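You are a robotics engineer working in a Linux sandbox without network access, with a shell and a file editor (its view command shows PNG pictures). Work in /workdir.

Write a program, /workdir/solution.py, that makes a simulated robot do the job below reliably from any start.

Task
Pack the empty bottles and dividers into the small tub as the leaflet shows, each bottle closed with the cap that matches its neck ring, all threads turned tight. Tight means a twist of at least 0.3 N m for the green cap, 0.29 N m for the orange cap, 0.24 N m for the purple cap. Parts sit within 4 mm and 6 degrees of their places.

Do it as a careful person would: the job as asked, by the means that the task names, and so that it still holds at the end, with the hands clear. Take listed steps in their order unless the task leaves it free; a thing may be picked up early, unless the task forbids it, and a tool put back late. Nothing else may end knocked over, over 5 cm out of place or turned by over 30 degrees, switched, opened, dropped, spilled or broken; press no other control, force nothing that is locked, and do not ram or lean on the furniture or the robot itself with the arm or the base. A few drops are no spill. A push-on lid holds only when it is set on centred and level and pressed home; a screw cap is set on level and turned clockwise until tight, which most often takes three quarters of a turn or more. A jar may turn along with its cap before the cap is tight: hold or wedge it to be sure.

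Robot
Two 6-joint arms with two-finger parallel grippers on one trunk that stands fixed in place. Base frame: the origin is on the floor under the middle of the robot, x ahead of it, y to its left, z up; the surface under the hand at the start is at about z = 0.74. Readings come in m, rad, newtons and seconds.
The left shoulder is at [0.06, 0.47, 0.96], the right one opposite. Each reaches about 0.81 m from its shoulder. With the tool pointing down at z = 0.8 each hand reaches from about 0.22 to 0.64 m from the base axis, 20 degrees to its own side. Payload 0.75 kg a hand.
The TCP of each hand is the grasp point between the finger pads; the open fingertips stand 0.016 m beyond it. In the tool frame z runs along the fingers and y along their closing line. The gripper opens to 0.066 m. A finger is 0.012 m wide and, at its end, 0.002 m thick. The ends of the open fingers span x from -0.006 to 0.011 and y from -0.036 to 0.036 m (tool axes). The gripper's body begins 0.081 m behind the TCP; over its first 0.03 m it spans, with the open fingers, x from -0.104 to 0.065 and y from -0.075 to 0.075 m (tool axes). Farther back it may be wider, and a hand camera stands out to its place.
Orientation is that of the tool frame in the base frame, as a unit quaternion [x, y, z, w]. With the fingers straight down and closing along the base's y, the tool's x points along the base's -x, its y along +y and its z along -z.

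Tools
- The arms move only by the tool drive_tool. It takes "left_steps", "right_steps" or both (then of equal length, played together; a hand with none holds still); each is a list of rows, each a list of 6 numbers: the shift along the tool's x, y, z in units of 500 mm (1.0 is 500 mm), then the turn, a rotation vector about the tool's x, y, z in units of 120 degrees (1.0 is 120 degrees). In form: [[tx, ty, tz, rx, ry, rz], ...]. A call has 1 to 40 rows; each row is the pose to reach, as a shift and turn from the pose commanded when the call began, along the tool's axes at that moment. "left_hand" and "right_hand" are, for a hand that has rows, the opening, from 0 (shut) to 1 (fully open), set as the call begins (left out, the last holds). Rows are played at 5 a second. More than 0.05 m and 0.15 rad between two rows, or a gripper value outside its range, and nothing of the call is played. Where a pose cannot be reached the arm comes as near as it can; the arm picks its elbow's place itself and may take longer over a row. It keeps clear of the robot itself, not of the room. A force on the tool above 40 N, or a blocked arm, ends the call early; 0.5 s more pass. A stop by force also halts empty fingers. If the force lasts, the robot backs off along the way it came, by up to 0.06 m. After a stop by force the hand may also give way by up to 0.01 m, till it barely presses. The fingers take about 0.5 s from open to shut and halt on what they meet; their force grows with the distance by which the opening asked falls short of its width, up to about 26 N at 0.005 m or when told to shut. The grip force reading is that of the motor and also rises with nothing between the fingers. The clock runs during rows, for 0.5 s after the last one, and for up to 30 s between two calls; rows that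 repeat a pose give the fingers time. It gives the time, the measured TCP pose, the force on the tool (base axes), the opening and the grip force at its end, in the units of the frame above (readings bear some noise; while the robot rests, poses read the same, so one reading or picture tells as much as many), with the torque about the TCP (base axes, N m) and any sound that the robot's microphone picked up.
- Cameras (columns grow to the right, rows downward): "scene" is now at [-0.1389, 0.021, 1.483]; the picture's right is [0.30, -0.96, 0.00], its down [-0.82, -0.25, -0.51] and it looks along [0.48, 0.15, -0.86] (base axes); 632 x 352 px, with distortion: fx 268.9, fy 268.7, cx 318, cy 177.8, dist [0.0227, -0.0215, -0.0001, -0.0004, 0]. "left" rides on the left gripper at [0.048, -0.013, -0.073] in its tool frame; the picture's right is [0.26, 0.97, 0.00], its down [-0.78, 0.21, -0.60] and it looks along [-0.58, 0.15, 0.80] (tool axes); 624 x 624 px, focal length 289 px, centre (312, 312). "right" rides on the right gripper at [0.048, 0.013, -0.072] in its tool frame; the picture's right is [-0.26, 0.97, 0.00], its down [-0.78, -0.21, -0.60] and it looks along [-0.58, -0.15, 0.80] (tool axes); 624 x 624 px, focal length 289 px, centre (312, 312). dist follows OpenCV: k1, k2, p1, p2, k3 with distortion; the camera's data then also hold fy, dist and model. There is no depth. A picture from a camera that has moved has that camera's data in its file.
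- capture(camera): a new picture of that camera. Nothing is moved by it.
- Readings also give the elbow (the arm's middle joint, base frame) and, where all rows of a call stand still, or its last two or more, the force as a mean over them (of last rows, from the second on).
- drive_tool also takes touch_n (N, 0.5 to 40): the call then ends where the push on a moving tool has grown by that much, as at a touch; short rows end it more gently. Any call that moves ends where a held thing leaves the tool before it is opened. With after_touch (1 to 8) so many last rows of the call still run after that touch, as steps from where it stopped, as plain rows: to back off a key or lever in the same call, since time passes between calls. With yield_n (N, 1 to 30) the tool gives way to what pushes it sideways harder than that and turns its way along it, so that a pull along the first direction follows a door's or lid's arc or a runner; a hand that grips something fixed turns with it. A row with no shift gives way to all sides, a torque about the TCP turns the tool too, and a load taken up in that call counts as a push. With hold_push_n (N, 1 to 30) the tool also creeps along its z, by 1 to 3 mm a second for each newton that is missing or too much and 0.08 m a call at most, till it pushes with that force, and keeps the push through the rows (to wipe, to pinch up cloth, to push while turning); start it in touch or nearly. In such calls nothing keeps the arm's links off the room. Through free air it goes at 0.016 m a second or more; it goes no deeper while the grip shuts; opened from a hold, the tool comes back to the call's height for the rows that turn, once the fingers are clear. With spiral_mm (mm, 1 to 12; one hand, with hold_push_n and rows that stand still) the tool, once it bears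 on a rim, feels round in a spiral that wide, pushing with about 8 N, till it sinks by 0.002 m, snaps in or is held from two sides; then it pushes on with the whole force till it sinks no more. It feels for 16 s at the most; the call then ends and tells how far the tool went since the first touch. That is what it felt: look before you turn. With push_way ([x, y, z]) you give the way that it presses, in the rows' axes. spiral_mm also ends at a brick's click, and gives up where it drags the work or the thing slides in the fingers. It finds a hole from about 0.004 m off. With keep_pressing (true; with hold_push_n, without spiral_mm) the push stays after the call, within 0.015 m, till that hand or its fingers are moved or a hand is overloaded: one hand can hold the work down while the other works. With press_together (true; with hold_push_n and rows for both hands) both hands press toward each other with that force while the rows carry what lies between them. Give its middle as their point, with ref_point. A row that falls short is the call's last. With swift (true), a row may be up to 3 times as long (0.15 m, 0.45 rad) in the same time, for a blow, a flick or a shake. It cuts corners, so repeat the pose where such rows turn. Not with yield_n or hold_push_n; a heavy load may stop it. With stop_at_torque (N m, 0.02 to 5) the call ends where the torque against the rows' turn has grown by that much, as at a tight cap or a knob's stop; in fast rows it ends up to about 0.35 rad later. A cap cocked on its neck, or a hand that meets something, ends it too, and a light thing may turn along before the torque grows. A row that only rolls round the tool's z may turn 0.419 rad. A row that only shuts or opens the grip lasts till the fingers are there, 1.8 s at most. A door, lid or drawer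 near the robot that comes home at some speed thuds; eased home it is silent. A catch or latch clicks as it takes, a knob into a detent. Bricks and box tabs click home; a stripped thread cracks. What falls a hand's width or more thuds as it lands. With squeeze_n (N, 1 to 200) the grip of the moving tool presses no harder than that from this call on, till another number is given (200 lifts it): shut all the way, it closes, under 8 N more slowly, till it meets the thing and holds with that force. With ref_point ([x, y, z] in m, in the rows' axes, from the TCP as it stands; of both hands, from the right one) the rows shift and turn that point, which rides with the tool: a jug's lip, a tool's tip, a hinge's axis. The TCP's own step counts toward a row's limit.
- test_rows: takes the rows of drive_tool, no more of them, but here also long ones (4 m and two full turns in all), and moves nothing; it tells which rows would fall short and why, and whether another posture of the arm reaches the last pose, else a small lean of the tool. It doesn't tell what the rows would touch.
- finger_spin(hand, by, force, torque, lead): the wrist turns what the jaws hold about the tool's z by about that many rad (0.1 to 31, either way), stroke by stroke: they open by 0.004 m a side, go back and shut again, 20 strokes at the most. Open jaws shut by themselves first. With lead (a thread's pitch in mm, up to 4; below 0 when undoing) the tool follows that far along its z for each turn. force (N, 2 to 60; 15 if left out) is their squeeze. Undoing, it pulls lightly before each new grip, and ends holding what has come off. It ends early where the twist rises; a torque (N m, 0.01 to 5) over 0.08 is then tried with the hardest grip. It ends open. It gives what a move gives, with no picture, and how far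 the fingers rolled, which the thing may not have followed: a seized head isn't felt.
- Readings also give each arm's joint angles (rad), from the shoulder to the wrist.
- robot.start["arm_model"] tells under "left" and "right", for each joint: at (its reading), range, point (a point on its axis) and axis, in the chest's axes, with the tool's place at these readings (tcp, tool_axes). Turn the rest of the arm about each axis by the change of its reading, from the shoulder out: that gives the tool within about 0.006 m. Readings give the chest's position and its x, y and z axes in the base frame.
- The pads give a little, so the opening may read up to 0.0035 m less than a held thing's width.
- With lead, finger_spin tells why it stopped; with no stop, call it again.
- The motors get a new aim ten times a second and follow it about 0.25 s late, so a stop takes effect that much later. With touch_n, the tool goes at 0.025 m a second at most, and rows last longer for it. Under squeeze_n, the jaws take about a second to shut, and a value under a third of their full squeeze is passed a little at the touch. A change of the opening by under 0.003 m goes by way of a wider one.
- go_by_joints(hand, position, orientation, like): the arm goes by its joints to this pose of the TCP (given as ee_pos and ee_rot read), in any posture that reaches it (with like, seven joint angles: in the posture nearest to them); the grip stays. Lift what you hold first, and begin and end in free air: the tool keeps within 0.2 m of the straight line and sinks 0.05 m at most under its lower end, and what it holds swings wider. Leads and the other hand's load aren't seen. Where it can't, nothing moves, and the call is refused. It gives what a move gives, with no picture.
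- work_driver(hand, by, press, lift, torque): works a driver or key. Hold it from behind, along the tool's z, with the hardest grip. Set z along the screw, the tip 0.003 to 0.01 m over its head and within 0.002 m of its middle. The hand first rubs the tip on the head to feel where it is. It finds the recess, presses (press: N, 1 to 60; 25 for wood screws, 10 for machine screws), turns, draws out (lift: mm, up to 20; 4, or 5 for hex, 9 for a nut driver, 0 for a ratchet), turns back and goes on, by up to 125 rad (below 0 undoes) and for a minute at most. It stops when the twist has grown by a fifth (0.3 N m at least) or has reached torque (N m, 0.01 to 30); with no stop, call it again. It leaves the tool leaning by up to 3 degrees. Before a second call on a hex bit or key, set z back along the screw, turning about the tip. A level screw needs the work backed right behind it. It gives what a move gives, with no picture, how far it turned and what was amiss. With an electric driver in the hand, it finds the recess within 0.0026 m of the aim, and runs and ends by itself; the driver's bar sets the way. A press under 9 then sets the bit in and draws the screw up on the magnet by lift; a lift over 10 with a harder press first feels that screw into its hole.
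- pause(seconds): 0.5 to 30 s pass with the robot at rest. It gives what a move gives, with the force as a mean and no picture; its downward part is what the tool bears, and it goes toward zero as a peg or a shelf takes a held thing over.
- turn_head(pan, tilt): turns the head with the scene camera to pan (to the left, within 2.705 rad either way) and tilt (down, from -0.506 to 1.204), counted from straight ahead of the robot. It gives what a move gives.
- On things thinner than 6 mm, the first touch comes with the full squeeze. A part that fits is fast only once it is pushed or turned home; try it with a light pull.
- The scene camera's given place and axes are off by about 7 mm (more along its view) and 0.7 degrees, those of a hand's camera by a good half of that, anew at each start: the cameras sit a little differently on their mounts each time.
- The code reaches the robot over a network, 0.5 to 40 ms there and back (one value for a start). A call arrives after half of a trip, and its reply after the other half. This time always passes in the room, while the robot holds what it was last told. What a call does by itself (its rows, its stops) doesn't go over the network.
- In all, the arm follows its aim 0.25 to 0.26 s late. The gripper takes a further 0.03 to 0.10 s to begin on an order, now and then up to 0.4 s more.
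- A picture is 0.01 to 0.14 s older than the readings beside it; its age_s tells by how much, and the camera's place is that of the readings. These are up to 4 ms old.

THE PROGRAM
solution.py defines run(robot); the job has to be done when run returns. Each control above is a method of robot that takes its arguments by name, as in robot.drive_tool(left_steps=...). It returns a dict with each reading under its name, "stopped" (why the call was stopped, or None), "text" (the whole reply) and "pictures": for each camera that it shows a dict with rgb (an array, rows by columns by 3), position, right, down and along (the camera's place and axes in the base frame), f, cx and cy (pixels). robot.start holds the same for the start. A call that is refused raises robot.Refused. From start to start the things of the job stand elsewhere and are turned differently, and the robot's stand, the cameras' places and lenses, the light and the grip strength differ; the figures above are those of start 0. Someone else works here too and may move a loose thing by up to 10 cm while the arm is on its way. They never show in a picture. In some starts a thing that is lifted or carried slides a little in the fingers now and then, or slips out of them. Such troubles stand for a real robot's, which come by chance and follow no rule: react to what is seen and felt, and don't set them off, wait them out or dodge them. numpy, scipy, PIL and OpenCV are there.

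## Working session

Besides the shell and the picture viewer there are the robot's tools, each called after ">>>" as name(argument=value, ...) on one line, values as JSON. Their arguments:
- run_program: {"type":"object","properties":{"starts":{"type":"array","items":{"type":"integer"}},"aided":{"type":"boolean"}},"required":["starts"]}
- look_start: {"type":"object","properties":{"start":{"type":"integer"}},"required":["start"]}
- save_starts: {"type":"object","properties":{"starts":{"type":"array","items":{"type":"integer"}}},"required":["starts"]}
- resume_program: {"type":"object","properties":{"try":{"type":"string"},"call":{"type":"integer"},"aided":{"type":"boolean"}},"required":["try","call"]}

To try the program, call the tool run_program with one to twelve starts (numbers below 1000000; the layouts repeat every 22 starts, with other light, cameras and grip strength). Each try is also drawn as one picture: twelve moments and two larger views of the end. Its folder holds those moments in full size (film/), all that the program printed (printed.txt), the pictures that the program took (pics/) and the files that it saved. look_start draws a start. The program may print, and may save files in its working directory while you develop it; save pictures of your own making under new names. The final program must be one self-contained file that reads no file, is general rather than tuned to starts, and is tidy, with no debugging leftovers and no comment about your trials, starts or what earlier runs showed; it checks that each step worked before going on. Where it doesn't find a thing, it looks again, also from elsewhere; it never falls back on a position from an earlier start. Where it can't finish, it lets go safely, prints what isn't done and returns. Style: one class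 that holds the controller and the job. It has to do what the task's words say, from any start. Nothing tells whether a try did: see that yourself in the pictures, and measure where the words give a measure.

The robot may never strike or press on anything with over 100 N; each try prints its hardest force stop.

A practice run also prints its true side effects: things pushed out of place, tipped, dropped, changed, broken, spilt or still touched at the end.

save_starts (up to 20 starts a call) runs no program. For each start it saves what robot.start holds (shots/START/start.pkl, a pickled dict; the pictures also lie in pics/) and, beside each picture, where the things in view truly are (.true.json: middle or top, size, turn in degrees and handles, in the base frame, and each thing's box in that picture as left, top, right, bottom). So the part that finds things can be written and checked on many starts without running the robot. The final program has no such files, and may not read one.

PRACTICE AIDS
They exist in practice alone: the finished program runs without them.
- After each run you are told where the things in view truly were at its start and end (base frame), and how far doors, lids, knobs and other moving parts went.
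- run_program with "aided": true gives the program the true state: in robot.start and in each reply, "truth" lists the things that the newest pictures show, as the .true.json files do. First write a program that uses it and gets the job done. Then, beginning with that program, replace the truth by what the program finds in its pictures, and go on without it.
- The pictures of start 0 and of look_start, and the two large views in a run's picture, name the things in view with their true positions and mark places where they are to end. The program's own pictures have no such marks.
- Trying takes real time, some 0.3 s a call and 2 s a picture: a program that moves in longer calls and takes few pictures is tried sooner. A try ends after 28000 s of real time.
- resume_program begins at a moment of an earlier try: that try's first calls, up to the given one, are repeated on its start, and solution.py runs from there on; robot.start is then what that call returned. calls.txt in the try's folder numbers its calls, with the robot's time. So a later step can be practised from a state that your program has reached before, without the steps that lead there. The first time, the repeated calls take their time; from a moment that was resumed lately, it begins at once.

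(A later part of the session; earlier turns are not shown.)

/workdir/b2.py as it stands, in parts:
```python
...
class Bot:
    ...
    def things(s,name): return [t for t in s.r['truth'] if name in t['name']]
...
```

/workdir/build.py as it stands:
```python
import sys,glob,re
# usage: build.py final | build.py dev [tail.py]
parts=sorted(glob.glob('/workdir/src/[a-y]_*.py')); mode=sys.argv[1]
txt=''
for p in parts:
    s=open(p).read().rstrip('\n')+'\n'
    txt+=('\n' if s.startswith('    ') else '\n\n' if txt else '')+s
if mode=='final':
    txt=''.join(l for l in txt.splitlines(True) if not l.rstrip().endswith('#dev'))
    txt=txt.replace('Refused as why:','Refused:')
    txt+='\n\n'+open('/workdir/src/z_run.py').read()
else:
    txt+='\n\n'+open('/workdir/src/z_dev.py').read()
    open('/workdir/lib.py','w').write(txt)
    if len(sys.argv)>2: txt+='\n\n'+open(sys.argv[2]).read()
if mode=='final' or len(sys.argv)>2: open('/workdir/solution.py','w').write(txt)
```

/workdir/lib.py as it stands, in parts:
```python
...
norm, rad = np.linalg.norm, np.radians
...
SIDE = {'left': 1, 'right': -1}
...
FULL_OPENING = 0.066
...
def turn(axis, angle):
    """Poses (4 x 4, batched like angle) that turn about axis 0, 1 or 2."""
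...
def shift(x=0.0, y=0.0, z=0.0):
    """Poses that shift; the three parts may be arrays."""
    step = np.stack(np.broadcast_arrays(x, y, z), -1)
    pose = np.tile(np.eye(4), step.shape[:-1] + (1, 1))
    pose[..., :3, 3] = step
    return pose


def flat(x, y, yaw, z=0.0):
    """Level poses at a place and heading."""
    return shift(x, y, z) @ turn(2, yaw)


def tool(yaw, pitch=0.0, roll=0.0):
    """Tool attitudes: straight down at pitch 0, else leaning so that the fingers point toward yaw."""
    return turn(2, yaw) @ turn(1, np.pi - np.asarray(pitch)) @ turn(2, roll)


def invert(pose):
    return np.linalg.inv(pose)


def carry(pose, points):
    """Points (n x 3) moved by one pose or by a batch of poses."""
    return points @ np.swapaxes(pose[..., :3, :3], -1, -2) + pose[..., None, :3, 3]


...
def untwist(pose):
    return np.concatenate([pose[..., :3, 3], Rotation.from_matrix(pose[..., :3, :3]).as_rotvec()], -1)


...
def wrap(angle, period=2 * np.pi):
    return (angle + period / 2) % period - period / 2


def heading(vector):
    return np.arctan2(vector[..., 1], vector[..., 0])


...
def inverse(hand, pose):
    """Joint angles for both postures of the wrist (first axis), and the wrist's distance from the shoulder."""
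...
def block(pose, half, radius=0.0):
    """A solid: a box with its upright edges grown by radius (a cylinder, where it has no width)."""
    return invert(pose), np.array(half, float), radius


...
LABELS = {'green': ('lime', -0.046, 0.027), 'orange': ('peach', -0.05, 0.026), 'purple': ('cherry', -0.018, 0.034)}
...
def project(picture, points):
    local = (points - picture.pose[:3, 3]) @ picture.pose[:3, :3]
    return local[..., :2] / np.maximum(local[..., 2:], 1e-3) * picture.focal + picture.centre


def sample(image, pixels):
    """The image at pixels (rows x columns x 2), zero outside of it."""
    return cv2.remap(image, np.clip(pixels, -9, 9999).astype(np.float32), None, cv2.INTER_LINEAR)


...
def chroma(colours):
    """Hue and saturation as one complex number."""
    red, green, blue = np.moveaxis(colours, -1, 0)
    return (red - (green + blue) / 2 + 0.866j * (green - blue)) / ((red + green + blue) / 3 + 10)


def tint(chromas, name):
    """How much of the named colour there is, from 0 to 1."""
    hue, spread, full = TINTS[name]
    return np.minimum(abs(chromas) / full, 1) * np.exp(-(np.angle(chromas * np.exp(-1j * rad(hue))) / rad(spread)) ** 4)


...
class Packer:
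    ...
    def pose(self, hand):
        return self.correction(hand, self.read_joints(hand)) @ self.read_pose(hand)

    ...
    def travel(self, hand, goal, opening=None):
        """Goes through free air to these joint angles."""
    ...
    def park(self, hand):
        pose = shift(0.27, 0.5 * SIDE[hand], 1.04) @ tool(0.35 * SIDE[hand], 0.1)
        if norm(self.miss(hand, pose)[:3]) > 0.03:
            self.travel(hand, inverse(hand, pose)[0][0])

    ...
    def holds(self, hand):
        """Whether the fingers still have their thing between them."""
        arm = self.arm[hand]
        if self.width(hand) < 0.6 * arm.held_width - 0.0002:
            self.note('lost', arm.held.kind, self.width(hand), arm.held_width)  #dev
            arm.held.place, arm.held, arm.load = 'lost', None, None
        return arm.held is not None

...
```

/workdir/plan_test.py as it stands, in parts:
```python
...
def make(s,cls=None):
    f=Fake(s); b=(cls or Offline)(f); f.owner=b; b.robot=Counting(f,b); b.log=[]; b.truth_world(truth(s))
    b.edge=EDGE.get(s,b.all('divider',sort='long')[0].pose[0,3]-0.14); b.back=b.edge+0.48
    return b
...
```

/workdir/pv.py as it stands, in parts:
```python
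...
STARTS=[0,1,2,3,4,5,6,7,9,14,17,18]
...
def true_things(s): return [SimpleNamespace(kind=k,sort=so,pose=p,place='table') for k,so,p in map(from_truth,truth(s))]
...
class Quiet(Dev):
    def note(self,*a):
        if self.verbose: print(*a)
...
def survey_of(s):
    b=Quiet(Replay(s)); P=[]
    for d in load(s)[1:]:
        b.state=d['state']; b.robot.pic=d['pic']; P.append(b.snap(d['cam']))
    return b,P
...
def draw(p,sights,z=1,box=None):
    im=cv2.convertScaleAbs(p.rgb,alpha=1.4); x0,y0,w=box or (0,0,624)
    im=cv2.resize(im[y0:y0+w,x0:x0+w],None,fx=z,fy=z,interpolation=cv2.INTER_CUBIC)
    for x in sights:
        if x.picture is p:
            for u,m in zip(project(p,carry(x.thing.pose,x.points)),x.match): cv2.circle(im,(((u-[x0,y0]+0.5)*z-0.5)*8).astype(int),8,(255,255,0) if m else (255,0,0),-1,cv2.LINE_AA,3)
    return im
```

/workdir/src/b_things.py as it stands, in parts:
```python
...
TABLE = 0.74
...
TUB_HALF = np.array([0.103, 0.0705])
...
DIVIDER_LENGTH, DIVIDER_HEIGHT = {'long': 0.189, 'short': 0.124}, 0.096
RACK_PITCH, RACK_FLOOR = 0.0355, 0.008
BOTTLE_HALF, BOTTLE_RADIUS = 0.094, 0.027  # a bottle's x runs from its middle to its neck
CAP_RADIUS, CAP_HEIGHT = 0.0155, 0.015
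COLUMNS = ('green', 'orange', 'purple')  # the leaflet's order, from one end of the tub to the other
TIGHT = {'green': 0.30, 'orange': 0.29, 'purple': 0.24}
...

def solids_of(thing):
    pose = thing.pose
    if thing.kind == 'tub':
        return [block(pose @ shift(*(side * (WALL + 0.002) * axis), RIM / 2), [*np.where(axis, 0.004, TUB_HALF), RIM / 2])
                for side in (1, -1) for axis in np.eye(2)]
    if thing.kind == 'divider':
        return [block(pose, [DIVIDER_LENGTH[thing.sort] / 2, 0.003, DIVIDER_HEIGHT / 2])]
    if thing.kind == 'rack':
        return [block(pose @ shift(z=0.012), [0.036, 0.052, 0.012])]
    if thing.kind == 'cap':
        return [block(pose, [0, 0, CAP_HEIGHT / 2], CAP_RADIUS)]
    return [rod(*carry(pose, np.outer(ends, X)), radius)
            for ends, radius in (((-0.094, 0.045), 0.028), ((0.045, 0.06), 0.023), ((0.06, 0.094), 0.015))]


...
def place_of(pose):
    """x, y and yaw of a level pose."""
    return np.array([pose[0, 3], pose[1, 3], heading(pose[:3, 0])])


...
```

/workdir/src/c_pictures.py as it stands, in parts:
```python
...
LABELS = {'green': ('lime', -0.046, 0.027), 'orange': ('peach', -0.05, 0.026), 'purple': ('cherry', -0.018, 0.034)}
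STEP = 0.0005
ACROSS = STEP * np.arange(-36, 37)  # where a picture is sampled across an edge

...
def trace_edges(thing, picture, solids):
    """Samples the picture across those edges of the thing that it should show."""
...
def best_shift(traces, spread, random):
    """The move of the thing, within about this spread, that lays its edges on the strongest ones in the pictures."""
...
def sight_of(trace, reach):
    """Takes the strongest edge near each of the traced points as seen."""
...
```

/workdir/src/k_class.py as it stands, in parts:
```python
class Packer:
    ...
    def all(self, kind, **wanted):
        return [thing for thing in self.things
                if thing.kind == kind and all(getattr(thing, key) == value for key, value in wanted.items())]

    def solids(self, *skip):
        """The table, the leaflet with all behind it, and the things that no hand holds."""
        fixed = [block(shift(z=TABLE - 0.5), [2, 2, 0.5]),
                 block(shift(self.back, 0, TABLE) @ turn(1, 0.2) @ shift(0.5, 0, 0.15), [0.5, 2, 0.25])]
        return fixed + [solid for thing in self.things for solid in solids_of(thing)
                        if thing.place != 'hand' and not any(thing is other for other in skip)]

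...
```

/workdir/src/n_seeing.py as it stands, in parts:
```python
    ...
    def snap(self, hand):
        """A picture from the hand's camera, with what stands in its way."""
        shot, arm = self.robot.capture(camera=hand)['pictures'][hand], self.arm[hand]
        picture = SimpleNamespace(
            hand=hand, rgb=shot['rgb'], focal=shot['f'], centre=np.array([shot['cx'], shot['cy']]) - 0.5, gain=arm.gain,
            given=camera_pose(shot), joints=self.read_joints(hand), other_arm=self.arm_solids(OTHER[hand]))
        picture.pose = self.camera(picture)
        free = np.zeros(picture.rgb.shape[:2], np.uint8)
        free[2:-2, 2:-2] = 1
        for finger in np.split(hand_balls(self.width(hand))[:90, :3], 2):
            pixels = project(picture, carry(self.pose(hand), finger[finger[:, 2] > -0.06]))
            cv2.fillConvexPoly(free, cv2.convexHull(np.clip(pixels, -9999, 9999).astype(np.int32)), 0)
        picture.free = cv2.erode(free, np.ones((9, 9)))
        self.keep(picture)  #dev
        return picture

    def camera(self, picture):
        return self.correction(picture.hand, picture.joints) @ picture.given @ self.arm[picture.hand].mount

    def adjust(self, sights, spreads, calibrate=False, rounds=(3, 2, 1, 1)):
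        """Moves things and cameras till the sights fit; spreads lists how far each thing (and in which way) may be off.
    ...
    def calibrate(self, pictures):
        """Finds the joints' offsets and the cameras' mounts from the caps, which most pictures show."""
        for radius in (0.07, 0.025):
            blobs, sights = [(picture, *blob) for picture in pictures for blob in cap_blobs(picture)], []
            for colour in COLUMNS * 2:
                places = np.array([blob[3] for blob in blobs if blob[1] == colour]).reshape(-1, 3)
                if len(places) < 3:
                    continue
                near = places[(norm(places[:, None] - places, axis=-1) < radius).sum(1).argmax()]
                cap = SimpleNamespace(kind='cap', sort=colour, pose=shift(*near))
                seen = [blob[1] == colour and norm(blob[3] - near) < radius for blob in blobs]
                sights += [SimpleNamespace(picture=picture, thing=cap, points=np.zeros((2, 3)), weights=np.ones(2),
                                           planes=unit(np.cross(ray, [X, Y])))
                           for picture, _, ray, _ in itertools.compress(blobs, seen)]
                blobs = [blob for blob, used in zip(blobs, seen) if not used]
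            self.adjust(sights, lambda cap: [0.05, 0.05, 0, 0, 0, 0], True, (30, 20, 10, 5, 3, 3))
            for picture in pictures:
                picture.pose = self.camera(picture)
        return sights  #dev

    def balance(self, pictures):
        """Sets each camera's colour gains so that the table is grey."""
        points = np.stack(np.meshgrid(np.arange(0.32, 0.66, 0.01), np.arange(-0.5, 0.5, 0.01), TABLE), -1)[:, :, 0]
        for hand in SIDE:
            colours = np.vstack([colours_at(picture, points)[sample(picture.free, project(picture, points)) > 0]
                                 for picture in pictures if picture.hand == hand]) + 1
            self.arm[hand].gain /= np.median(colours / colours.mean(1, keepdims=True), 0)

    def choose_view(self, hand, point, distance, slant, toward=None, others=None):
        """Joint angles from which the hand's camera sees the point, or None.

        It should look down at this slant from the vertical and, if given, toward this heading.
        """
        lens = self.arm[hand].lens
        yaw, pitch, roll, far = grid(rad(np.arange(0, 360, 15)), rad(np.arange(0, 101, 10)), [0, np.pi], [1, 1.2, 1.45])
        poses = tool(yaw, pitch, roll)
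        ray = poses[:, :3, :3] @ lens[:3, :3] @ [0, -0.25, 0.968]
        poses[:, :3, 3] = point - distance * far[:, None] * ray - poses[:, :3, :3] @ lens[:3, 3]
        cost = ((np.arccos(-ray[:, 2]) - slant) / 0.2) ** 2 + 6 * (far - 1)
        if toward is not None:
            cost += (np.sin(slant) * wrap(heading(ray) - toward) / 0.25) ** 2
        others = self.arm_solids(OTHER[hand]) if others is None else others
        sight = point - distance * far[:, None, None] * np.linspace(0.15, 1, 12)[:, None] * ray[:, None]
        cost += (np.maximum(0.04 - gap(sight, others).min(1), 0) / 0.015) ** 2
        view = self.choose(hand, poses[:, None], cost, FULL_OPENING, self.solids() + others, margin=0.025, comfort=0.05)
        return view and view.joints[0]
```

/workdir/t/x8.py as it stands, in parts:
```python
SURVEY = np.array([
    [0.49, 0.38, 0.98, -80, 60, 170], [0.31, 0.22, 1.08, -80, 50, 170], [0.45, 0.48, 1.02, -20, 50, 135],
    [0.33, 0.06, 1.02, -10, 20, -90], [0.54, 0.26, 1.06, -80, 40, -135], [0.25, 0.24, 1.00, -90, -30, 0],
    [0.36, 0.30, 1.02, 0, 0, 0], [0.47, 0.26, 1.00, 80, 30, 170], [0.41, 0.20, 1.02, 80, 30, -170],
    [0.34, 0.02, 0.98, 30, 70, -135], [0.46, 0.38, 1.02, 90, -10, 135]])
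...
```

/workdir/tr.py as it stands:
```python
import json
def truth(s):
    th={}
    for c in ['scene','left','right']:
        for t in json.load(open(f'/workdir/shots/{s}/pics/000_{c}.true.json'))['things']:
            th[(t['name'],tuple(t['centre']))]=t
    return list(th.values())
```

View /workdir/v/a.png

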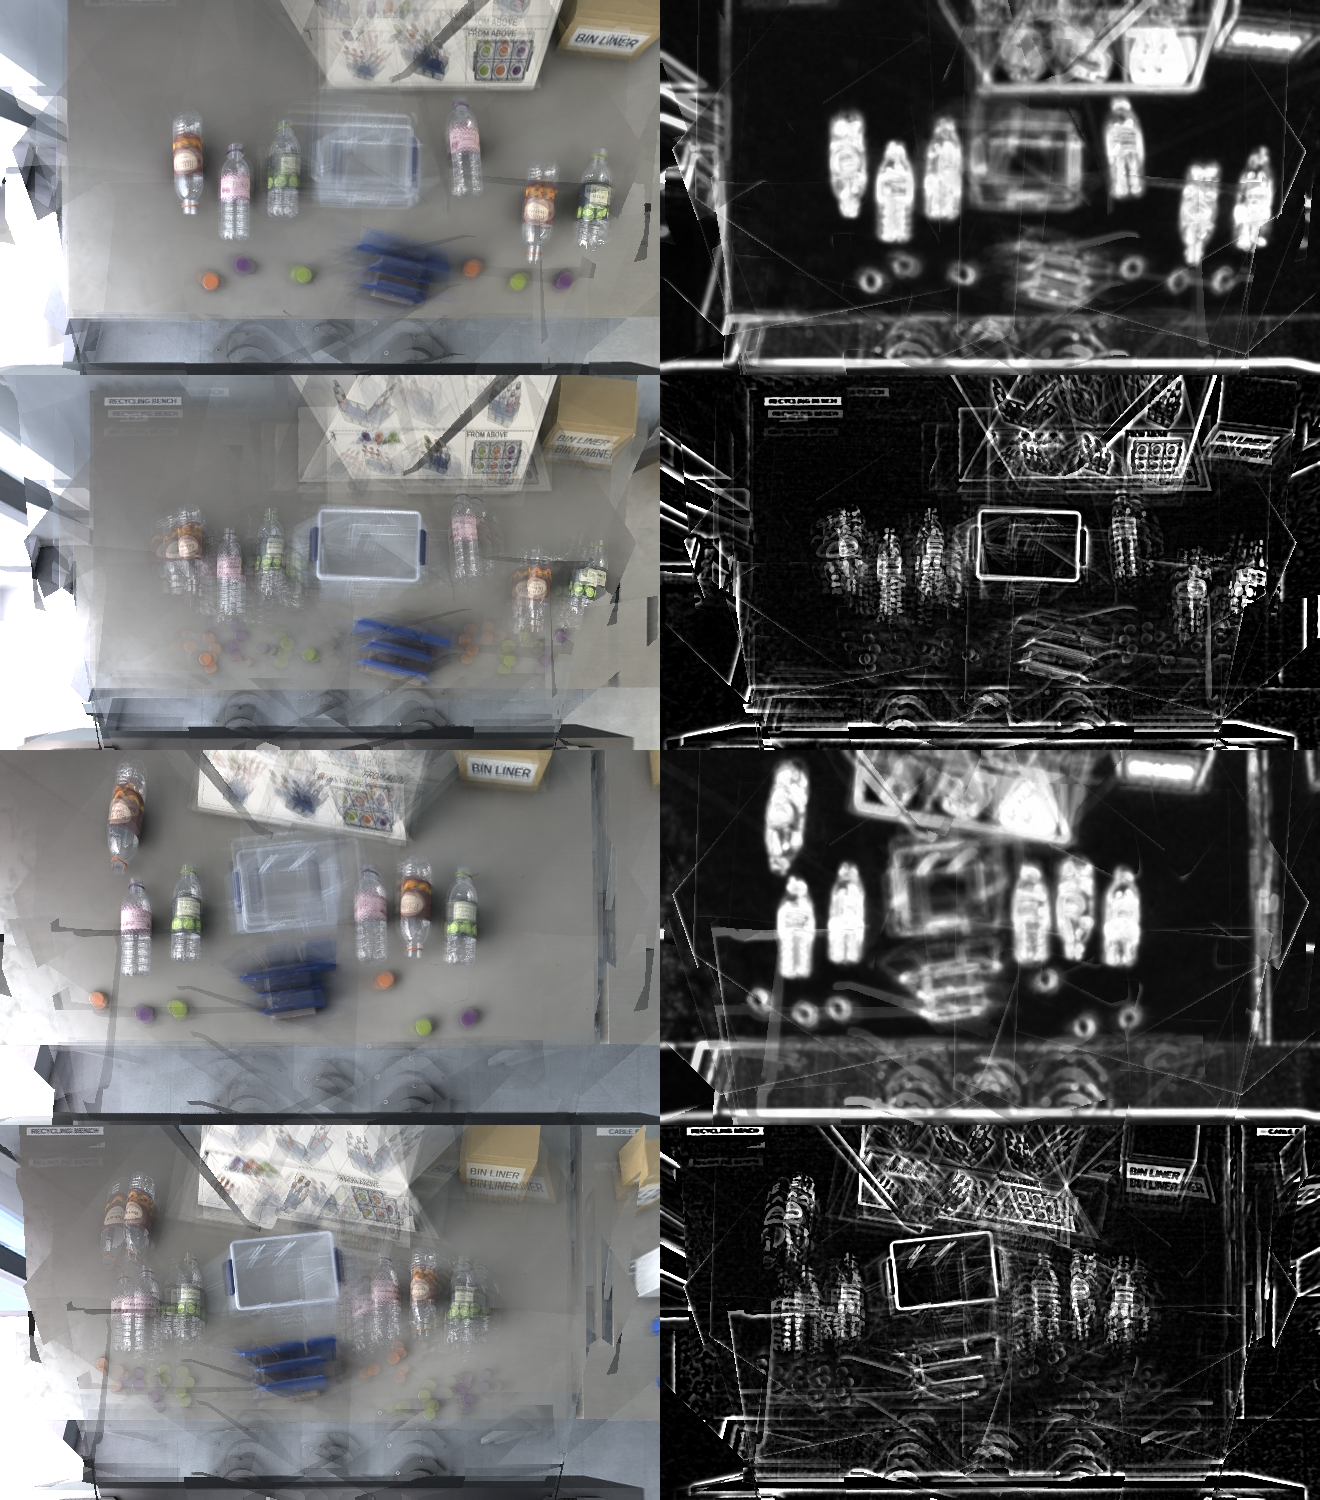

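```bash
cd /workdir; cat > src/d_search.py <<'E'
# ---- Searching the table ----
PIXEL = 0.002  # of a view from above


def top_view(pictures, height, centre=(0.53, 0.0), half=(0.37, 0.66)):
    """What the pictures together show of a level plane: colour, light, texture and bright lines."""
    x, y = (middle + np.arange(-size, size, PIXEL) for middle, size in zip(centre, half))
    points, total, weight = np.stack(np.meshgrid(x, y, height, indexing='ij'), -1)[:, :, 0], 0, 1e-6
    for picture in pictures:
        rays, pixels = points - picture.pose[:3, 3], project(picture, points)
        share = cv2.erode(sample(picture.free, pixels), np.ones((5, 5))) * rays[..., 2] ** 4 / (rays ** 2).sum(-1) ** 3
        colours = sample(picture.rgb, pixels) * picture.gain
        light = np.log(colours.mean(-1) + 25)
        detail = light - cv2.GaussianBlur(light, (0, 0), 2.3)
        texture = np.minimum(8 * np.sqrt(cv2.GaussianBlur(detail ** 2, (0, 0), 1.5)), 1)
        lines = np.clip(12 * cv2.GaussianBlur(detail, (0, 0), 0.8), 0, 1)
        total, weight = total + share[..., None] * np.dstack([colours, light, texture, lines]), weight + share
    maps = (total / weight[..., None]).astype(np.float32)
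    return SimpleNamespace(x=x, y=y, chroma=chroma(maps[..., :3]), light=maps[..., 3], texture=maps[..., 4],
                           lines=maps[..., 5], seen=weight > 0.05)


def pattern(kind, sort, view):
    """How a thing shows from above: its size, and maps with a weight and the area where they count."""
    def inside(x, y, half_x, half_y, grow=0.0):
        return (abs(x) < half_x + grow) & (abs(y) < half_y + grow)

    def around(area, near, far):
        return lambda x, y: area(x, y, far) & ~area(x, y, near)

    def disc(x, y, grow=0.0):
        return np.hypot(x, y) < CAP_RADIUS + grow

    def bottle(x, y, grow=0.0):
        return inside(x, y, BOTTLE_HALF, np.interp(x, [0.035, 0.068], [BOTTLE_RADIUS, 0.014]), grow)

    def rim(x, y, grow=0.0):
        return inside(x, y, *TUB_HALF, grow)

    def dividers(x, y, grow=0.0):
        return sum(inside(x, y - k * RACK_PITCH, DIVIDER_LENGTH[sort] / 2, 0.003, grow)
                   for k, sort in ((1, 'long'), (0, 'short'), (-1, 'short'))) > 0

    def sheet(x, y, grow=0.0):
        return inside(x - 0.03, y, 0.03, LEAFLET_HALF, grow) & (x < 0.06)

    if kind == 'cap':
        amount = tint(view.chroma, sort)
        return 0.03, [(amount, 1, disc), (amount, -0.5, around(disc, 0.004, 0.012)), (view.texture, -0.6, around(disc, 0.006, 0.014))]
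    if kind == 'bottle':
        label, low, high = LABELS[sort]
        amount = tint(view.chroma, label)
        return 0.11, [(view.texture, 1, bottle), (view.texture, -1, around(bottle, 0.004, 0.012)),
                      (amount, 0.7, lambda x, y: bottle(x, y) & (x > low) & (x < high)),
                      (amount, -0.7, lambda x, y: bottle(x, y) & ((x < low) | (x > high))),
                      (tint(view.chroma, sort), 0.7, lambda x, y: inside(x - 0.0805, y, 0.004, 0.014))]
    if kind == 'tub':
        return 0.14, [(view.lines, 1, around(rim, -0.006, 0)), (view.lines, -0.5, around(rim, 0.003, 0.009)),
                      (view.lines, -0.5, around(rim, -0.015, -0.009)),
                      (tint(view.chroma, 'blue'), 0.3, lambda x, y: inside(abs(x) - 0.107, y, 0.003, 0.03))]
    if kind == 'rack':
        amount = 2 * abs(view.chroma) * tint(view.chroma, 'blue')
        return 0.13, [(amount, 1, dividers), (amount, -0.7, around(dividers, 0.006, 0.015))]
    return 0.26, [(view.light, 1, sheet), (view.light, -1, around(sheet, 0.002, 0.025))]


def search(kind, sort, view, yaws, count):
    """The likeliest places (x, y, yaw) of a thing, with their scores."""
    size, terms = pattern(kind, sort, view)
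    offsets = PIXEL * np.arange(-round(size / PIXEL), round(size / PIXEL) + 1)
    x, y = np.meshgrid(offsets, offsets, indexing='ij')
    best, best_yaw = np.full(view.light.shape, -np.inf), np.zeros(view.light.shape)
    for yaw in yaws:
        local, kernels = (x * np.cos(yaw) + y * np.sin(yaw), y * np.cos(yaw) - x * np.sin(yaw)), {}
        for values, weight, area in terms:
            mask = area(*local)
            kernels[id(values)] = values, kernels.get(id(values), (0, 0))[1] + weight * mask / mask.sum()
        score = sum(cv2.filter2D(values.astype(np.float32), -1, kernel.astype(np.float32), borderType=cv2.BORDER_REPLICATE)
                    for values, kernel in kernels.values())
        best, best_yaw = np.maximum(best, score), np.where(score > best, yaw, best_yaw)
    rows, columns = np.nonzero((best == ndimage.maximum_filter(best, 21)) & view.seen)
    order = np.argsort(-best[rows, columns])[:count]
    return [(np.array([view.x[i], view.y[j], best_yaw[i, j]]), best[i, j]) for i, j in zip(rows[order], columns[order])]
E
python3 - <<'E'
p='/workdir/src/b_things.py'; s=open(p).read()
s=s.replace("COLUMNS =","LEAFLET_HALF = 0.21\nCOLUMNS =",1)
open(p,'w').write(s)
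p='/workdir/src/n_seeing.py'; s=open(p).read()
s=s.replace("""            pixels = project(picture, carry(self.pose(hand), finger[finger[:, 2] > -0.06]))
""","""            finger = finger[finger[:, 2] > -0.06]
            finger = np.vstack([finger, finger[-1] * [0, 1.4, 0] + [0.028, 0, -0.04]])
            pixels = project(picture, carry(self.pose(hand), finger))
""")
open(p,'w').write(s)
E
cat > g5.py <<'E'
from pv import *
from multiprocessing import Pool
def one(s):
    t0=time.time(); b,P=survey_of(s); b.balance(P); b.calibrate(P); T=true_things(s); t1=time.time(); out=f'== {s}'
    V={z:top_view(P,z) for z in(0.748,0.77,0.828)}; t2=time.time()
    D=[t for t in T if t.kind=='divider']; T.append(SimpleNamespace(kind='rack',sort='',pose=flat(*np.mean([d.pose[:2,3] for d in D],0),heading(D[0].pose[:3,0]))))
    for kind,sort,z,yaws,n in [('tub','small',.828,np.arange(0,180,3),1),('rack','',.828,np.arange(0,360,4),1)]+[('cap',c,.748,[0],2) for c in COLUMNS]+[('bottle',c,.77,np.arange(0,360,6),2) for c in COLUMNS]:
        R=search(kind,sort,V[z],rad(yaws),n+1); out+=f'\n {kind[:3]} {sort[:1]}' if kind!='cap' and sort in('small','green') or sort=='green' else ' |'
        for k,(p,sc) in enumerate(R):
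            t=min((t for t in T if t.kind==kind and t.sort==sort),key=lambda t:norm(t.pose[:2,3]-p[:2]))
            e=norm(t.pose[:2,3]-p[:2])*1000; a=np.degrees(wrap(p[2]-place_of(t.pose)[2],np.pi if kind=='tub' else 2*np.pi))*(kind!='cap')
            out+=f' {sc:.2f}'+(f'({e:.0f},{a:.0f})' if k<n else '')
    v=V[0.748]; out+=f"\n leaflet {search('leaflet','',v,rad(np.arange(-20,21,2)),2)}"
    g=np.median(abs(np.diff(cv2.GaussianBlur(v.light,(0,0),1),axis=0))[:,abs(v.y)<0.4],1); k=np.argsort(-np.where(g==ndimage.maximum_filter1d(g,7),g,0))[:3]
    return out+f' edge {v.x[k]} {g[k]} times {t1-t0:.0f} {t2-t1:.0f} {time.time()-t2:.0f}'
cv2.setNumThreads(1)
with Pool(2) as p: print('\n'.join(p.map(one,STARTS)).replace('np.float64','').replace('array',''))
E
python3 build.py dev; OMP_NUM_THREADS=1 python3 g5.py
```

```text
== 0
 tub s 0.95(4,-1) 0.45 | 1.10(4,-1) 0.65
 cap g 0.80(2,0) 0.75(5,0) 0.10 | 0.76(5,0) 0.76(4,0) 0.09 | 0.87(1,0) 0.82(5,0) 0.05
 bot g 1.13(5,1) 0.99(48,-161) 0.98 | 1.04(13,0) 1.04(3,2) 0.88 | 1.17(11,0) 0.78(189,-120) 0.76
 leaflet [(([0.17, 0.22, 0.  ]), (0.5989128351211548)), (([0.172, 0.658, 0.   ]), (0.5919564962387085))] edge [0.168 0.262 0.464] [0.1235 0.0165 0.0133] times 6 4 10
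== 1
 tub s 0.81(6,0) 0.37 | 0.86(4,1) 0.52
 cap g 0.83(4,0) 0.79(3,0) -0.01 | 0.81(5,0) 0.80(4,0) 0.17 | 0.87(6,0) 0.86(3,0) 0.06
 bot g 1.13(8,1) 1.03(11,1) 0.82 | 1.11(4,2) 1.10(8,-1) 0.92 | 1.10(5,1) 0.93(4,-5) 0.78
 leaflet [(([0.166, 0.658, 0.   ]), (0.6393905282020569)), (([0.168, 0.456, 0.   ]), (0.5120809078216553))] edge [0.166 0.31  0.864] [0.102  0.0248 0.0135] times 5 4 9
== 2
 tub s 0.73(3,1) 0.29 | 1.14(1,-2) 0.68
 cap g 0.78(2,0) 0.78(2,0) -0.01 | 0.79(2,0) 0.73(3,0) 0.03 | 0.85(2,0) 0.83(1,0) -0.01
 bot g 1.09(1,0) 1.08(6,2) 0.78 | 1.06(4,1) 1.06(1,-1) 0.69 | 1.18(6,0) 0.98(6,-4) 0.94
 leaflet [(([0.542, 0.658, 0.   ]), (0.5777474045753479)), (([0.168, 0.302, 0.   ]), (0.5713236927986145))] edge [0.166 0.26  0.55 ] [0.1204 0.0263 0.0168] times 5 4 10
== 3
 tub s 0.75(3,0) 0.29 | 1.02(3,0) 0.62
 cap g 0.83(2,0) 0.82(3,0) 0.02 | 0.83(3,0) 0.83(3,0) 0.20 | 0.86(2,0) 0.82(4,0) 0.05
 bot g 1.01(4,0) 0.95(7,0) 0.68 | 1.25(9,-2) 1.20(4,-1) 0.99 | 1.12(4,-2) 1.07(4,1) 0.82
 leaflet [(([ 0.162, -0.254,  0.   ]), (0.4499945640563965)), (([0.168, 0.224, 0.   ]), (0.44670525193214417))] edge [0.166 0.26  0.482] [0.0983 0.0275 0.011 ] times 5 4 9
== 4
 tub s 1.01(4,-1) 0.33 | 1.03(4,0) 0.61
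 cap g 0.83(4,0) 0.81(1,0) 0.07 | 0.84(4,0) 0.83(0,0) 0.20 | 0.85(0,0) 0.84(4,0) 0.01
 bot g 1.27(5,1) 0.87(7,2) 0.85 | 1.27(2,-0) 1.03(6,-2) 0.99 | 1.20(4,0) 1.08(6,-5) 0.83
 leaflet [(([ 0.162, -0.422,  0.   ]), (0.5002835392951965)), (([0.168, 0.256, 0.   ]), (0.4786970913410187))] edge [0.166 0.732 0.258] [0.1137 0.1081 0.0316] times 5 4 10
== 5
 tub s 0.85(5,0) 0.42 | 0.91(5,1) 0.53
 cap g 0.83(3,0) 0.77(4,0) 0.04 | 0.82(6,0) 0.74(6,0) 0.10 | 0.88(2,0) 0.79(6,0) 0.02
 bot g 1.06(8,0) 0.84(10,-1) 0.74 | 1.11(4,-1) 1.03(3,3) 0.91 | 1.16(1,-2) 0.78(95,172) 0.77
 leaflet [(([0.164, 0.216, 0.   ]), (0.5487278699874878)), (([0.164, 0.094, 0.   ]), (0.4526687562465668))] edge [0.168 0.518 0.306] [0.0961 0.0158 0.0152] times 4 4 10
== 6
 tub s 0.69(6,0) 0.34 | 0.98(5,1) 0.61
 cap g 0.81(9,0) 0.75(4,0) 0.10 | 0.79(9,0) 0.79(2,0) 0.14 | 0.84(10,0) 0.81(4,0) 0.03
 bot g 1.09(9,2) 0.87(10,3) 0.75 | 1.22(8,1) 1.00(4,-1) 0.99 | 1.20(9,-1) 1.19(4,-2) 0.81
 leaflet [(([0.168, 0.26 , 0.   ]), (0.5249298214912415)), (([0.714, 0.658, 0.   ]), (0.43229150772094727))] edge [0.172 0.252 0.578] [0.0684 0.0322 0.0125] times 4 4 10
== 7
 tub s 0.54(3,1) 0.30 | 1.01(2,2) 0.60
 cap g 0.82(8,0) 0.75(2,0) 0.02 | 0.80(2,0) 0.79(6,0) 0.13 | 0.87(8,0) 0.83(4,0) 0.04
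 bot g 0.98(13,3) 0.84(5,6) 0.67 | 1.03(4,-2) 0.91(38,178) 0.91 | 0.95(7,-4) 0.81(74,134) 0.74
 leaflet [(([0.168, 0.222, 0.   ]), (0.5411736965179443)), (([0.168, 0.438, 0.   ]), (0.5054123401641846))] edge [0.168 0.264 0.506] [0.1001 0.0245 0.013 ] times 4 4 10
== 9
 tub s 0.82(7,0) 0.36 | 0.99(4,0) 0.60
 cap g 0.79(4,0) 0.77(4,0) 0.06 | 0.81(4,0) 0.76(5,0) 0.15 | 0.86(4,0) 0.83(2,0) 0.06
 bot g 1.18(3,0) 0.98(8,5) 0.71 | 1.21(2,-2) 1.03(3,2) 0.98 | 1.08(3,-1) 0.98(260,167) 0.94
 leaflet [(([0.164, 0.292, 0.   ]), (0.558204710483551)), (([0.164, 0.214, 0.   ]), (0.5480220913887024))] edge [0.162 0.258 0.818] [0.1137 0.0238 0.0138] times 5 4 11
== 14
 tub s 0.95(7,2) 0.35 | 0.94(9,-1) 0.55
 cap g 0.80(9,0) 0.78(5,0) -0.01 | 0.83(4,0) 0.78(8,0) 0.17 | 0.84(9,0) 0.83(4,0) 0.06
 bot g 1.05(18,3) 0.94(10,4) 0.73 | 1.15(9,1) 1.13(15,2) 0.95 | 1.13(11,0) 0.98(17,-2) 0.81
 leaflet [(([0.172, 0.274, 0.   ]), (0.5775449872016907)), (([ 0.176, -0.442,  0.   ]), (0.4866200387477875))] edge [0.174 0.318 0.582] [0.1125 0.0167 0.0142] times 5 4 10
== 17
 tub s 0.75(2,-1) 0.42 | 1.06(2,-2) 0.62
 cap g 0.82(4,0) 0.77(2,0) -0.01 | 0.80(6,0) 0.78(4,0) 0.11 | 0.85(3,0) 0.81(4,0) -0.02
 bot g 1.20(6,-1) 1.09(1,4) 0.72 | 1.18(4,3) 1.10(9,0) 0.93 | 1.24(6,0) 0.94(2,2) 0.84
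 leaflet [(([0.17 , 0.282, 0.   ]), (0.5939924716949463)), (([0.17 , 0.428, 0.   ]), (0.5730764865875244))] edge [0.168 0.258 0.728] [0.1054 0.0335 0.0235] times 6 4 10
== 18
 tub s 0.89(6,0) 0.32 | 0.96(7,1) 0.58
 cap g 0.80(4,0) 0.80(6,0) 0.01 | 0.79(3,0) 0.78(4,0) 0.14 | 0.85(4,0) 0.80(4,0) 0.07
 bot g 1.22(5,2) 1.11(8,3) 0.70 | 1.15(12,3) 1.13(11,2) 0.77 | 1.37(6,1) 0.92(13,-2) 0.81
 leaflet [(([0.164, 0.342, 0.   ]), (0.5778571367263794)), (([ 0.172, -0.466,  0.   ]), (0.5429559946060181))] edge [0.166 0.31  0.864] [0.1062 0.021  0.0162] times 5 4 10
```

```bash
cd /workdir; python3 - <<'E'
p='/workdir/src/d_search.py'; s=open(p).read()
s=s.replace("""[(view.texture, 1, bottle), (view.texture, -1, around(bottle, 0.004, 0.012)),
                      (amount, 0.7, lambda x, y: bottle(x, y) & (x > low) & (x < high)),
                      (amount, -0.7, lambda x, y: bottle(x, y) & ((x < low) | (x > high))),
                      (tint(view.chroma, sort), 0.7, lambda x, y: inside(x - 0.0805, y, 0.004, 0.014))]""","""[(view.texture, 0.6, bottle), (view.texture, -0.6, around(bottle, 0.004, 0.012)),
                      (amount, 0.8, lambda x, y: bottle(x, y) & (x > low) & (x < high)),
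                      (amount, -0.8, lambda x, y: bottle(x, y) & ((x < low) | (x > high))),
                      (ring, 1.2, lambda x, y: inside(x - 0.0805, y, 0.004, 0.014)),
                      (ring, -1.2, lambda x, y: inside(abs(x - 0.0805) - 0.013, y, 0.004, 0.014))]""")
s=s.replace("""        amount = tint(view.chroma, label)
""","""        amount, ring = tint(view.chroma, label), tint(2 * view.chroma, sort)
""")
open(p,'w').write(s)
p='/workdir/src/b_things.py'; s=open(p).read()
s=s.replace('''def solids_of(thing):
    pose = thing.pose
''','''def make(kind, sort, place, pose=None):
    """A thing; place is a word for where it is."""
    return SimpleNamespace(kind=kind, sort=sort, place=place, pose=pose)


def resting(kind, place):
    """The pose of a thing that lies at this place (x, y, yaw) on the table."""
    return flat(*place, TABLE + {'bottle': BOTTLE_RADIUS, 'cap': CAP_HEIGHT / 2}.get(kind, 0))


def freedom(thing, slide, spin):
    """How far, along and about its own axes, a thing that rests on something may be off."""
    if thing.kind == 'bottle' and thing.pose[2, 0] > 0.7:
        return np.array([0, slide, slide, 0, 0, 0])
    return np.array([slide, slide, 0, 0, 0, spin * (thing.kind != 'cap')])


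def solids_of(thing):
    pose = thing.pose
    if thing.kind == 'leaflet':
        return [block(pose @ turn(1, 0.2) @ shift(0.1, 0, 0.18), [0.1, LEAFLET_HALF, 0.2])]
''')
open(p,'w').write(s)
p='/workdir/src/k_class.py'; s=open(p).read()
s=s.replace('''        """The table, the leaflet with all behind it, and the things that no hand holds."""
        fixed = [block(shift(z=TABLE - 0.5), [2, 2, 0.5]),
                 block(shift(self.back, 0, TABLE) @ turn(1, 0.2) @ shift(0.5, 0, 0.15), [0.5, 2, 0.25])]
''','''        """The table, what is stored at its back, and the things that no hand holds."""
        fixed = [block(shift(z=TABLE - 0.5), [2, 2, 0.5]), block(shift(self.back + 0.55, 0, TABLE), [0.5, 2, 0.12])]
''')
s=s.replace("if thing.place != 'hand' and","if thing.place not in ('hand', 'lost') and")
open(p,'w').write(s)
p='/workdir/src/n_seeing.py'; s=open(p).read()
s=s.replace('''    def choose_view(''','''    def blockers(self, thing):
        """What hides the thing; the clear tub and bottles do so only in part."""
        solids = []
        for other in self.things:
            if other is thing or other.place == 'lost' or other.kind == 'tub':
                continue
            solids += solids_of(other)[:1]
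        return solids

    def sights(self, things, pictures, reach):
        traces = [trace_edges(thing, picture, solids) for thing in things for solids in [self.blockers(thing)]
                  for picture in pictures if norm(thing.pose[:3, 3] - picture.pose[:3, 3]) < 0.55]
        return [sight_of(trace, reach) for trace in traces if trace]

    def fit(self, things, pictures, spreads):
        """Lays the things' outlines on the pictures; returns for each how well they show it, from 0 to 1."""
        for picture in pictures:
            picture.pose = self.camera(picture)
        for thing in things:
            traces = self.sights([thing], pictures, 0.002)
            if traces:
                thing.pose = thing.pose @ best_shift(traces, spreads(thing), self.random)
        for reach in (0.002, 0.0012):
            sights = self.sights(things, pictures, reach)
            self.adjust(sights, spreads)
        self.last_sights = sights  #dev
        return [quality([sight for sight in sights if sight.thing is thing]) for thing in things]

    def locate(self, thing, view, pictures):
        """Finds a thing that lies somewhere in the view from above; tells whether it did."""
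        yaws = {'cap': [0], 'tub': np.arange(0, 180, 3), 'bottle': np.arange(0, 360, 6)}[thing.kind]
        twins = [other.pose[:3, 3] for other in self.all(thing.kind, place='table') if other is not thing]
        before, found = thing.pose, []
        for place, score in search(thing.kind, thing.sort, view, rad(yaws), 4):
            thing.pose = resting(thing.kind, place)
            if score > 0.3 and all(norm(thing.pose[:3, 3] - twin) > 0.028 for twin in twins):
                near = sorted(pictures, key=lambda picture: norm(picture.pose[:3, 3] - thing.pose[:3, 3]))[:8]
                shown, = self.fit([thing], near, lambda thing: freedom(thing, 0.006, 0.05))
                self.note('candidate', thing.kind, thing.sort, place, float(score), shown)  #dev
                found += [(shown + score, thing.pose)] * (shown > 0.4)
                if shown > 0.65:
                    break
        thing.pose = max(found, key=lambda entry: entry[0])[1] if found else before
        return bool(found)

    def survey_pictures(self):
        pictures = []
        for hand in sorted(SIDE, key=lambda hand: -abs(self.pose(hand)[1, 3])):
            self.park(hand)
        for hand, side in SIDE.items():
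            for view in SURVEY * [1, side, 1, side, 1, side]:
                self.travel(hand, inverse(hand, shift(*view[:3]) @ tool(*rad(view[3:])))[0][0], FULL_OPENING)
                pictures.append(self.snap(hand))
            self.park(hand)
        return pictures

    def survey(self, pictures):
        """Finds everything on the table, and calibrates the arms on it."""
        self.balance(pictures)
        self.calibrate(pictures)
        low, middle, high = (top_view(pictures, TABLE + height) for height in (0.008, 0.03, 0.088))
        steps = np.median(abs(np.diff(cv2.GaussianBlur(low.light, (0, 0), 1), axis=0))[:, abs(low.y) < 0.4], 1)
        self.edge = low.x[np.argmax(steps * (abs(low.x[1:] - 0.27) < 0.075))]
        foot = search('leaflet', '', top_view(pictures, TABLE + 0.005, (self.edge + 0.5, 0), (0.1, 0.45)), rad(np.arange(-20, 21, 2)), 1)
        self.leaflet, self.back = make('leaflet', '', 'table', resting('leaflet', foot[0][0])), foot[0][0][0]
        self.rack = make('rack', '', 'table', resting('rack', search('rack', '', high, rad(np.arange(0, 360, 4)), 1)[0][0]))
        dividers = [make('divider', sort, 'rack', self.rack.pose @ shift(0, k * RACK_PITCH, RACK_FLOOR + DIVIDER_HEIGHT / 2))
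                    for k, sort in ((1, 'long'), (0, 'short'), (-1, 'short'))]
        self.tub = make('tub', 'small', 'lost')
        self.things = [self.leaflet, self.rack, self.tub] + dividers + [
            make(kind, colour, 'lost') for kind in ('cap', 'bottle') for colour in COLUMNS * 2]
        self.fit(dividers, pictures, lambda divider: np.array([0.006, 0.004, 0, 0, 0, 0.03]))
        for thing in self.things:
            if thing.place == 'lost' and self.locate(thing, {'cap': low, 'bottle': middle, 'tub': high}[thing.kind], pictures):
                thing.place = 'table'
        found = [thing for thing in self.things[2:] if thing.place != 'lost']
        for reach in (0.004, 0.002, 0.0012):
            sights = self.sights(found, pictures, reach)
            self.adjust(sights, lambda thing: freedom(thing, 0.01, 0.05), calibrate=True)
        self.rack.pose = flat(*np.mean([divider.pose[:2, 3] for divider in dividers], 0), heading(dividers[0].pose[:3, 0]), TABLE)
        self.last_sights = sights  #dev

    def choose_view(''')
s=s.replace("        return sights  #dev\n","")
open(p,'w').write(s)
p='/workdir/src/c_pictures.py'; s=open(p).read()
s+='''

def quality(sights):
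    """The share of a thing's edges that were found; the coloured ones count as much as all the others."""
    if not sights:
        return 0.0
    match, tinted = (np.concatenate([getattr(sight, key) for sight in sights]) for key in ('match', 'tinted'))
    return float(np.mean([match[group].sum() / (group.sum() + 3) for group in (tinted, ~tinted) if group.any()]))
'''
s=s.replace("STEP = 0.0005\n","""SURVEY = np.array([  # the left tool's place, yaw, pitch and roll for pictures of the whole table in many postures
    [0.49, 0.38, 0.98, -80, 60, 170], [0.31, 0.22, 1.08, -80, 50, 170], [0.45, 0.48, 1.02, -20, 50, 135],
    [0.33, 0.06, 1.02, -10, 20, -90], [0.54, 0.26, 1.06, -80, 40, -135], [0.25, 0.24, 1.00, -90, -30, 0],
    [0.36, 0.30, 1.02, 0, 0, 0], [0.47, 0.26, 1.00, 80, 30, 170], [0.41, 0.20, 1.02, 80, 30, -170],
    [0.34, 0.02, 0.98, 30, 70, -135], [0.46, 0.38, 1.02, 90, -10, 135]])
STEP = 0.0005
""")
open(p,'w').write(s)
E
cat > g6.py <<'E'
from pv import *
from multiprocessing import Pool
def one(s):
    t0=time.time(); b,P=survey_of(s); b.verbose=len(sys.argv)>2; b.survey(P); T=true_things(s); out=f'== {s} t {time.time()-t0:.0f} edge {b.edge:.3f} leaflet {place_of(b.leaflet.pose)*[1,1,57.3]}'
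    A,B,o=[],[],''
    for t in b.things[2:]:
        if t.place=='lost': out+=f' LOST {t.kind} {t.sort}'; continue
        u=min((u for u in T if (u.kind,u.sort)==(t.kind,t.sort)),key=lambda u:norm(u.pose[:3,3]-t.pose[:3,3])); A.append(t); B.append(u)
    a,c=np.array([t.pose[:2,3] for t in A]),np.array([t.pose[:2,3] for t in B]); m=np.median(a-c,0); z=lambda v:v[:,0]+1j*v[:,1]
    rot=np.angle((z(a-a.mean(0))*z(c-c.mean(0)).conj()).sum()); e=(z(a-a.mean(0))-z(c-c.mean(0))*np.exp(1j*rot))*1000
    out+=f' gauge {(m*1000).round(1)} {np.degrees(rot):.2f}\n  '
    for t,u,d in zip(A,B,e):
        out+=f' {t.kind[0]}{t.sort[0]} {d.real:.1f},{d.imag:.1f}'+(f',{np.degrees(wrap(place_of(t.pose)[2]-place_of(u.pose)[2]-rot,np.pi if t.kind!="bottle" else 2*np.pi)):.0f}' if t.kind!='cap' else '')+f' q{quality([x for x in b.last_sights if x.thing is t])*100:.0f}'
    N=np.array([untwist(invert(b.camera(p))@p.pose) for p in P]); out+=f'\n   nudge {(N.std(0)*1000).round(1)}'+''.join(f' {np.degrees(b.arm[h].offset).round(1)} {(untwist(b.arm[h].mount)*1000).round(1)}' for h in SIDE)
    pickle.dump((b.arm,b.things,[p.pose for p in P]),open(f'v/sv{s}.pkl','wb')); pickle.dump(b.arm,open(f'v/cal{s}.pkl','wb'))
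    if len(sys.argv)>2: sheet([draw(P[i],b.last_sights) for i in eval(sys.argv[2])],3)
    return out
cv2.setNumThreads(1)
with Pool(2) as p: print('\n'.join(p.map(one,eval(sys.argv[1]))))
E
python3 build.py dev; OMP_NUM_THREADS=1 python3 g6.py [9] '[0,4,7,11,15,18]'
```

```text
== 9 t 34 edge 0.258 leaflet [ 0.806  -0.45   -4.0003] gauge [-0.5 -1.9] -0.22
   ts -0.4,0.6,0 q92 dl -0.1,0.0,0 q88 ds 0.3,0.7,0 q75 ds 0.2,0.3,0 q91 cg 0.7,0.6 q97 co -0.1,-1.5 q82 cp 0.1,0.8 q93 cg 0.6,-0.2 q86 co 0.0,0.1 q94 cp 0.7,-1.4 q80 bg -0.2,1.6,-0 q52 bo -0.3,0.2,-0 q67 bp -1.5,-0.9,0 q51 bg 0.2,0.5,-0 q56 bo 0.4,-2.2,-0 q62 bp -0.4,0.9,-0 q51
   nudge [0.5 0.5 0.4 1.8 1.8 1.8] [ 0.7 -0.1  0.1 -1.3 -0.2 -2. ] [ 0.8 -3.2  2.8  1.5  1.1  3.2] [-0.3 -0.3  0.3 -0.1  1.   2.3] [ 1.9 -3.4  1.9  4.4  1.6  3.8]
```

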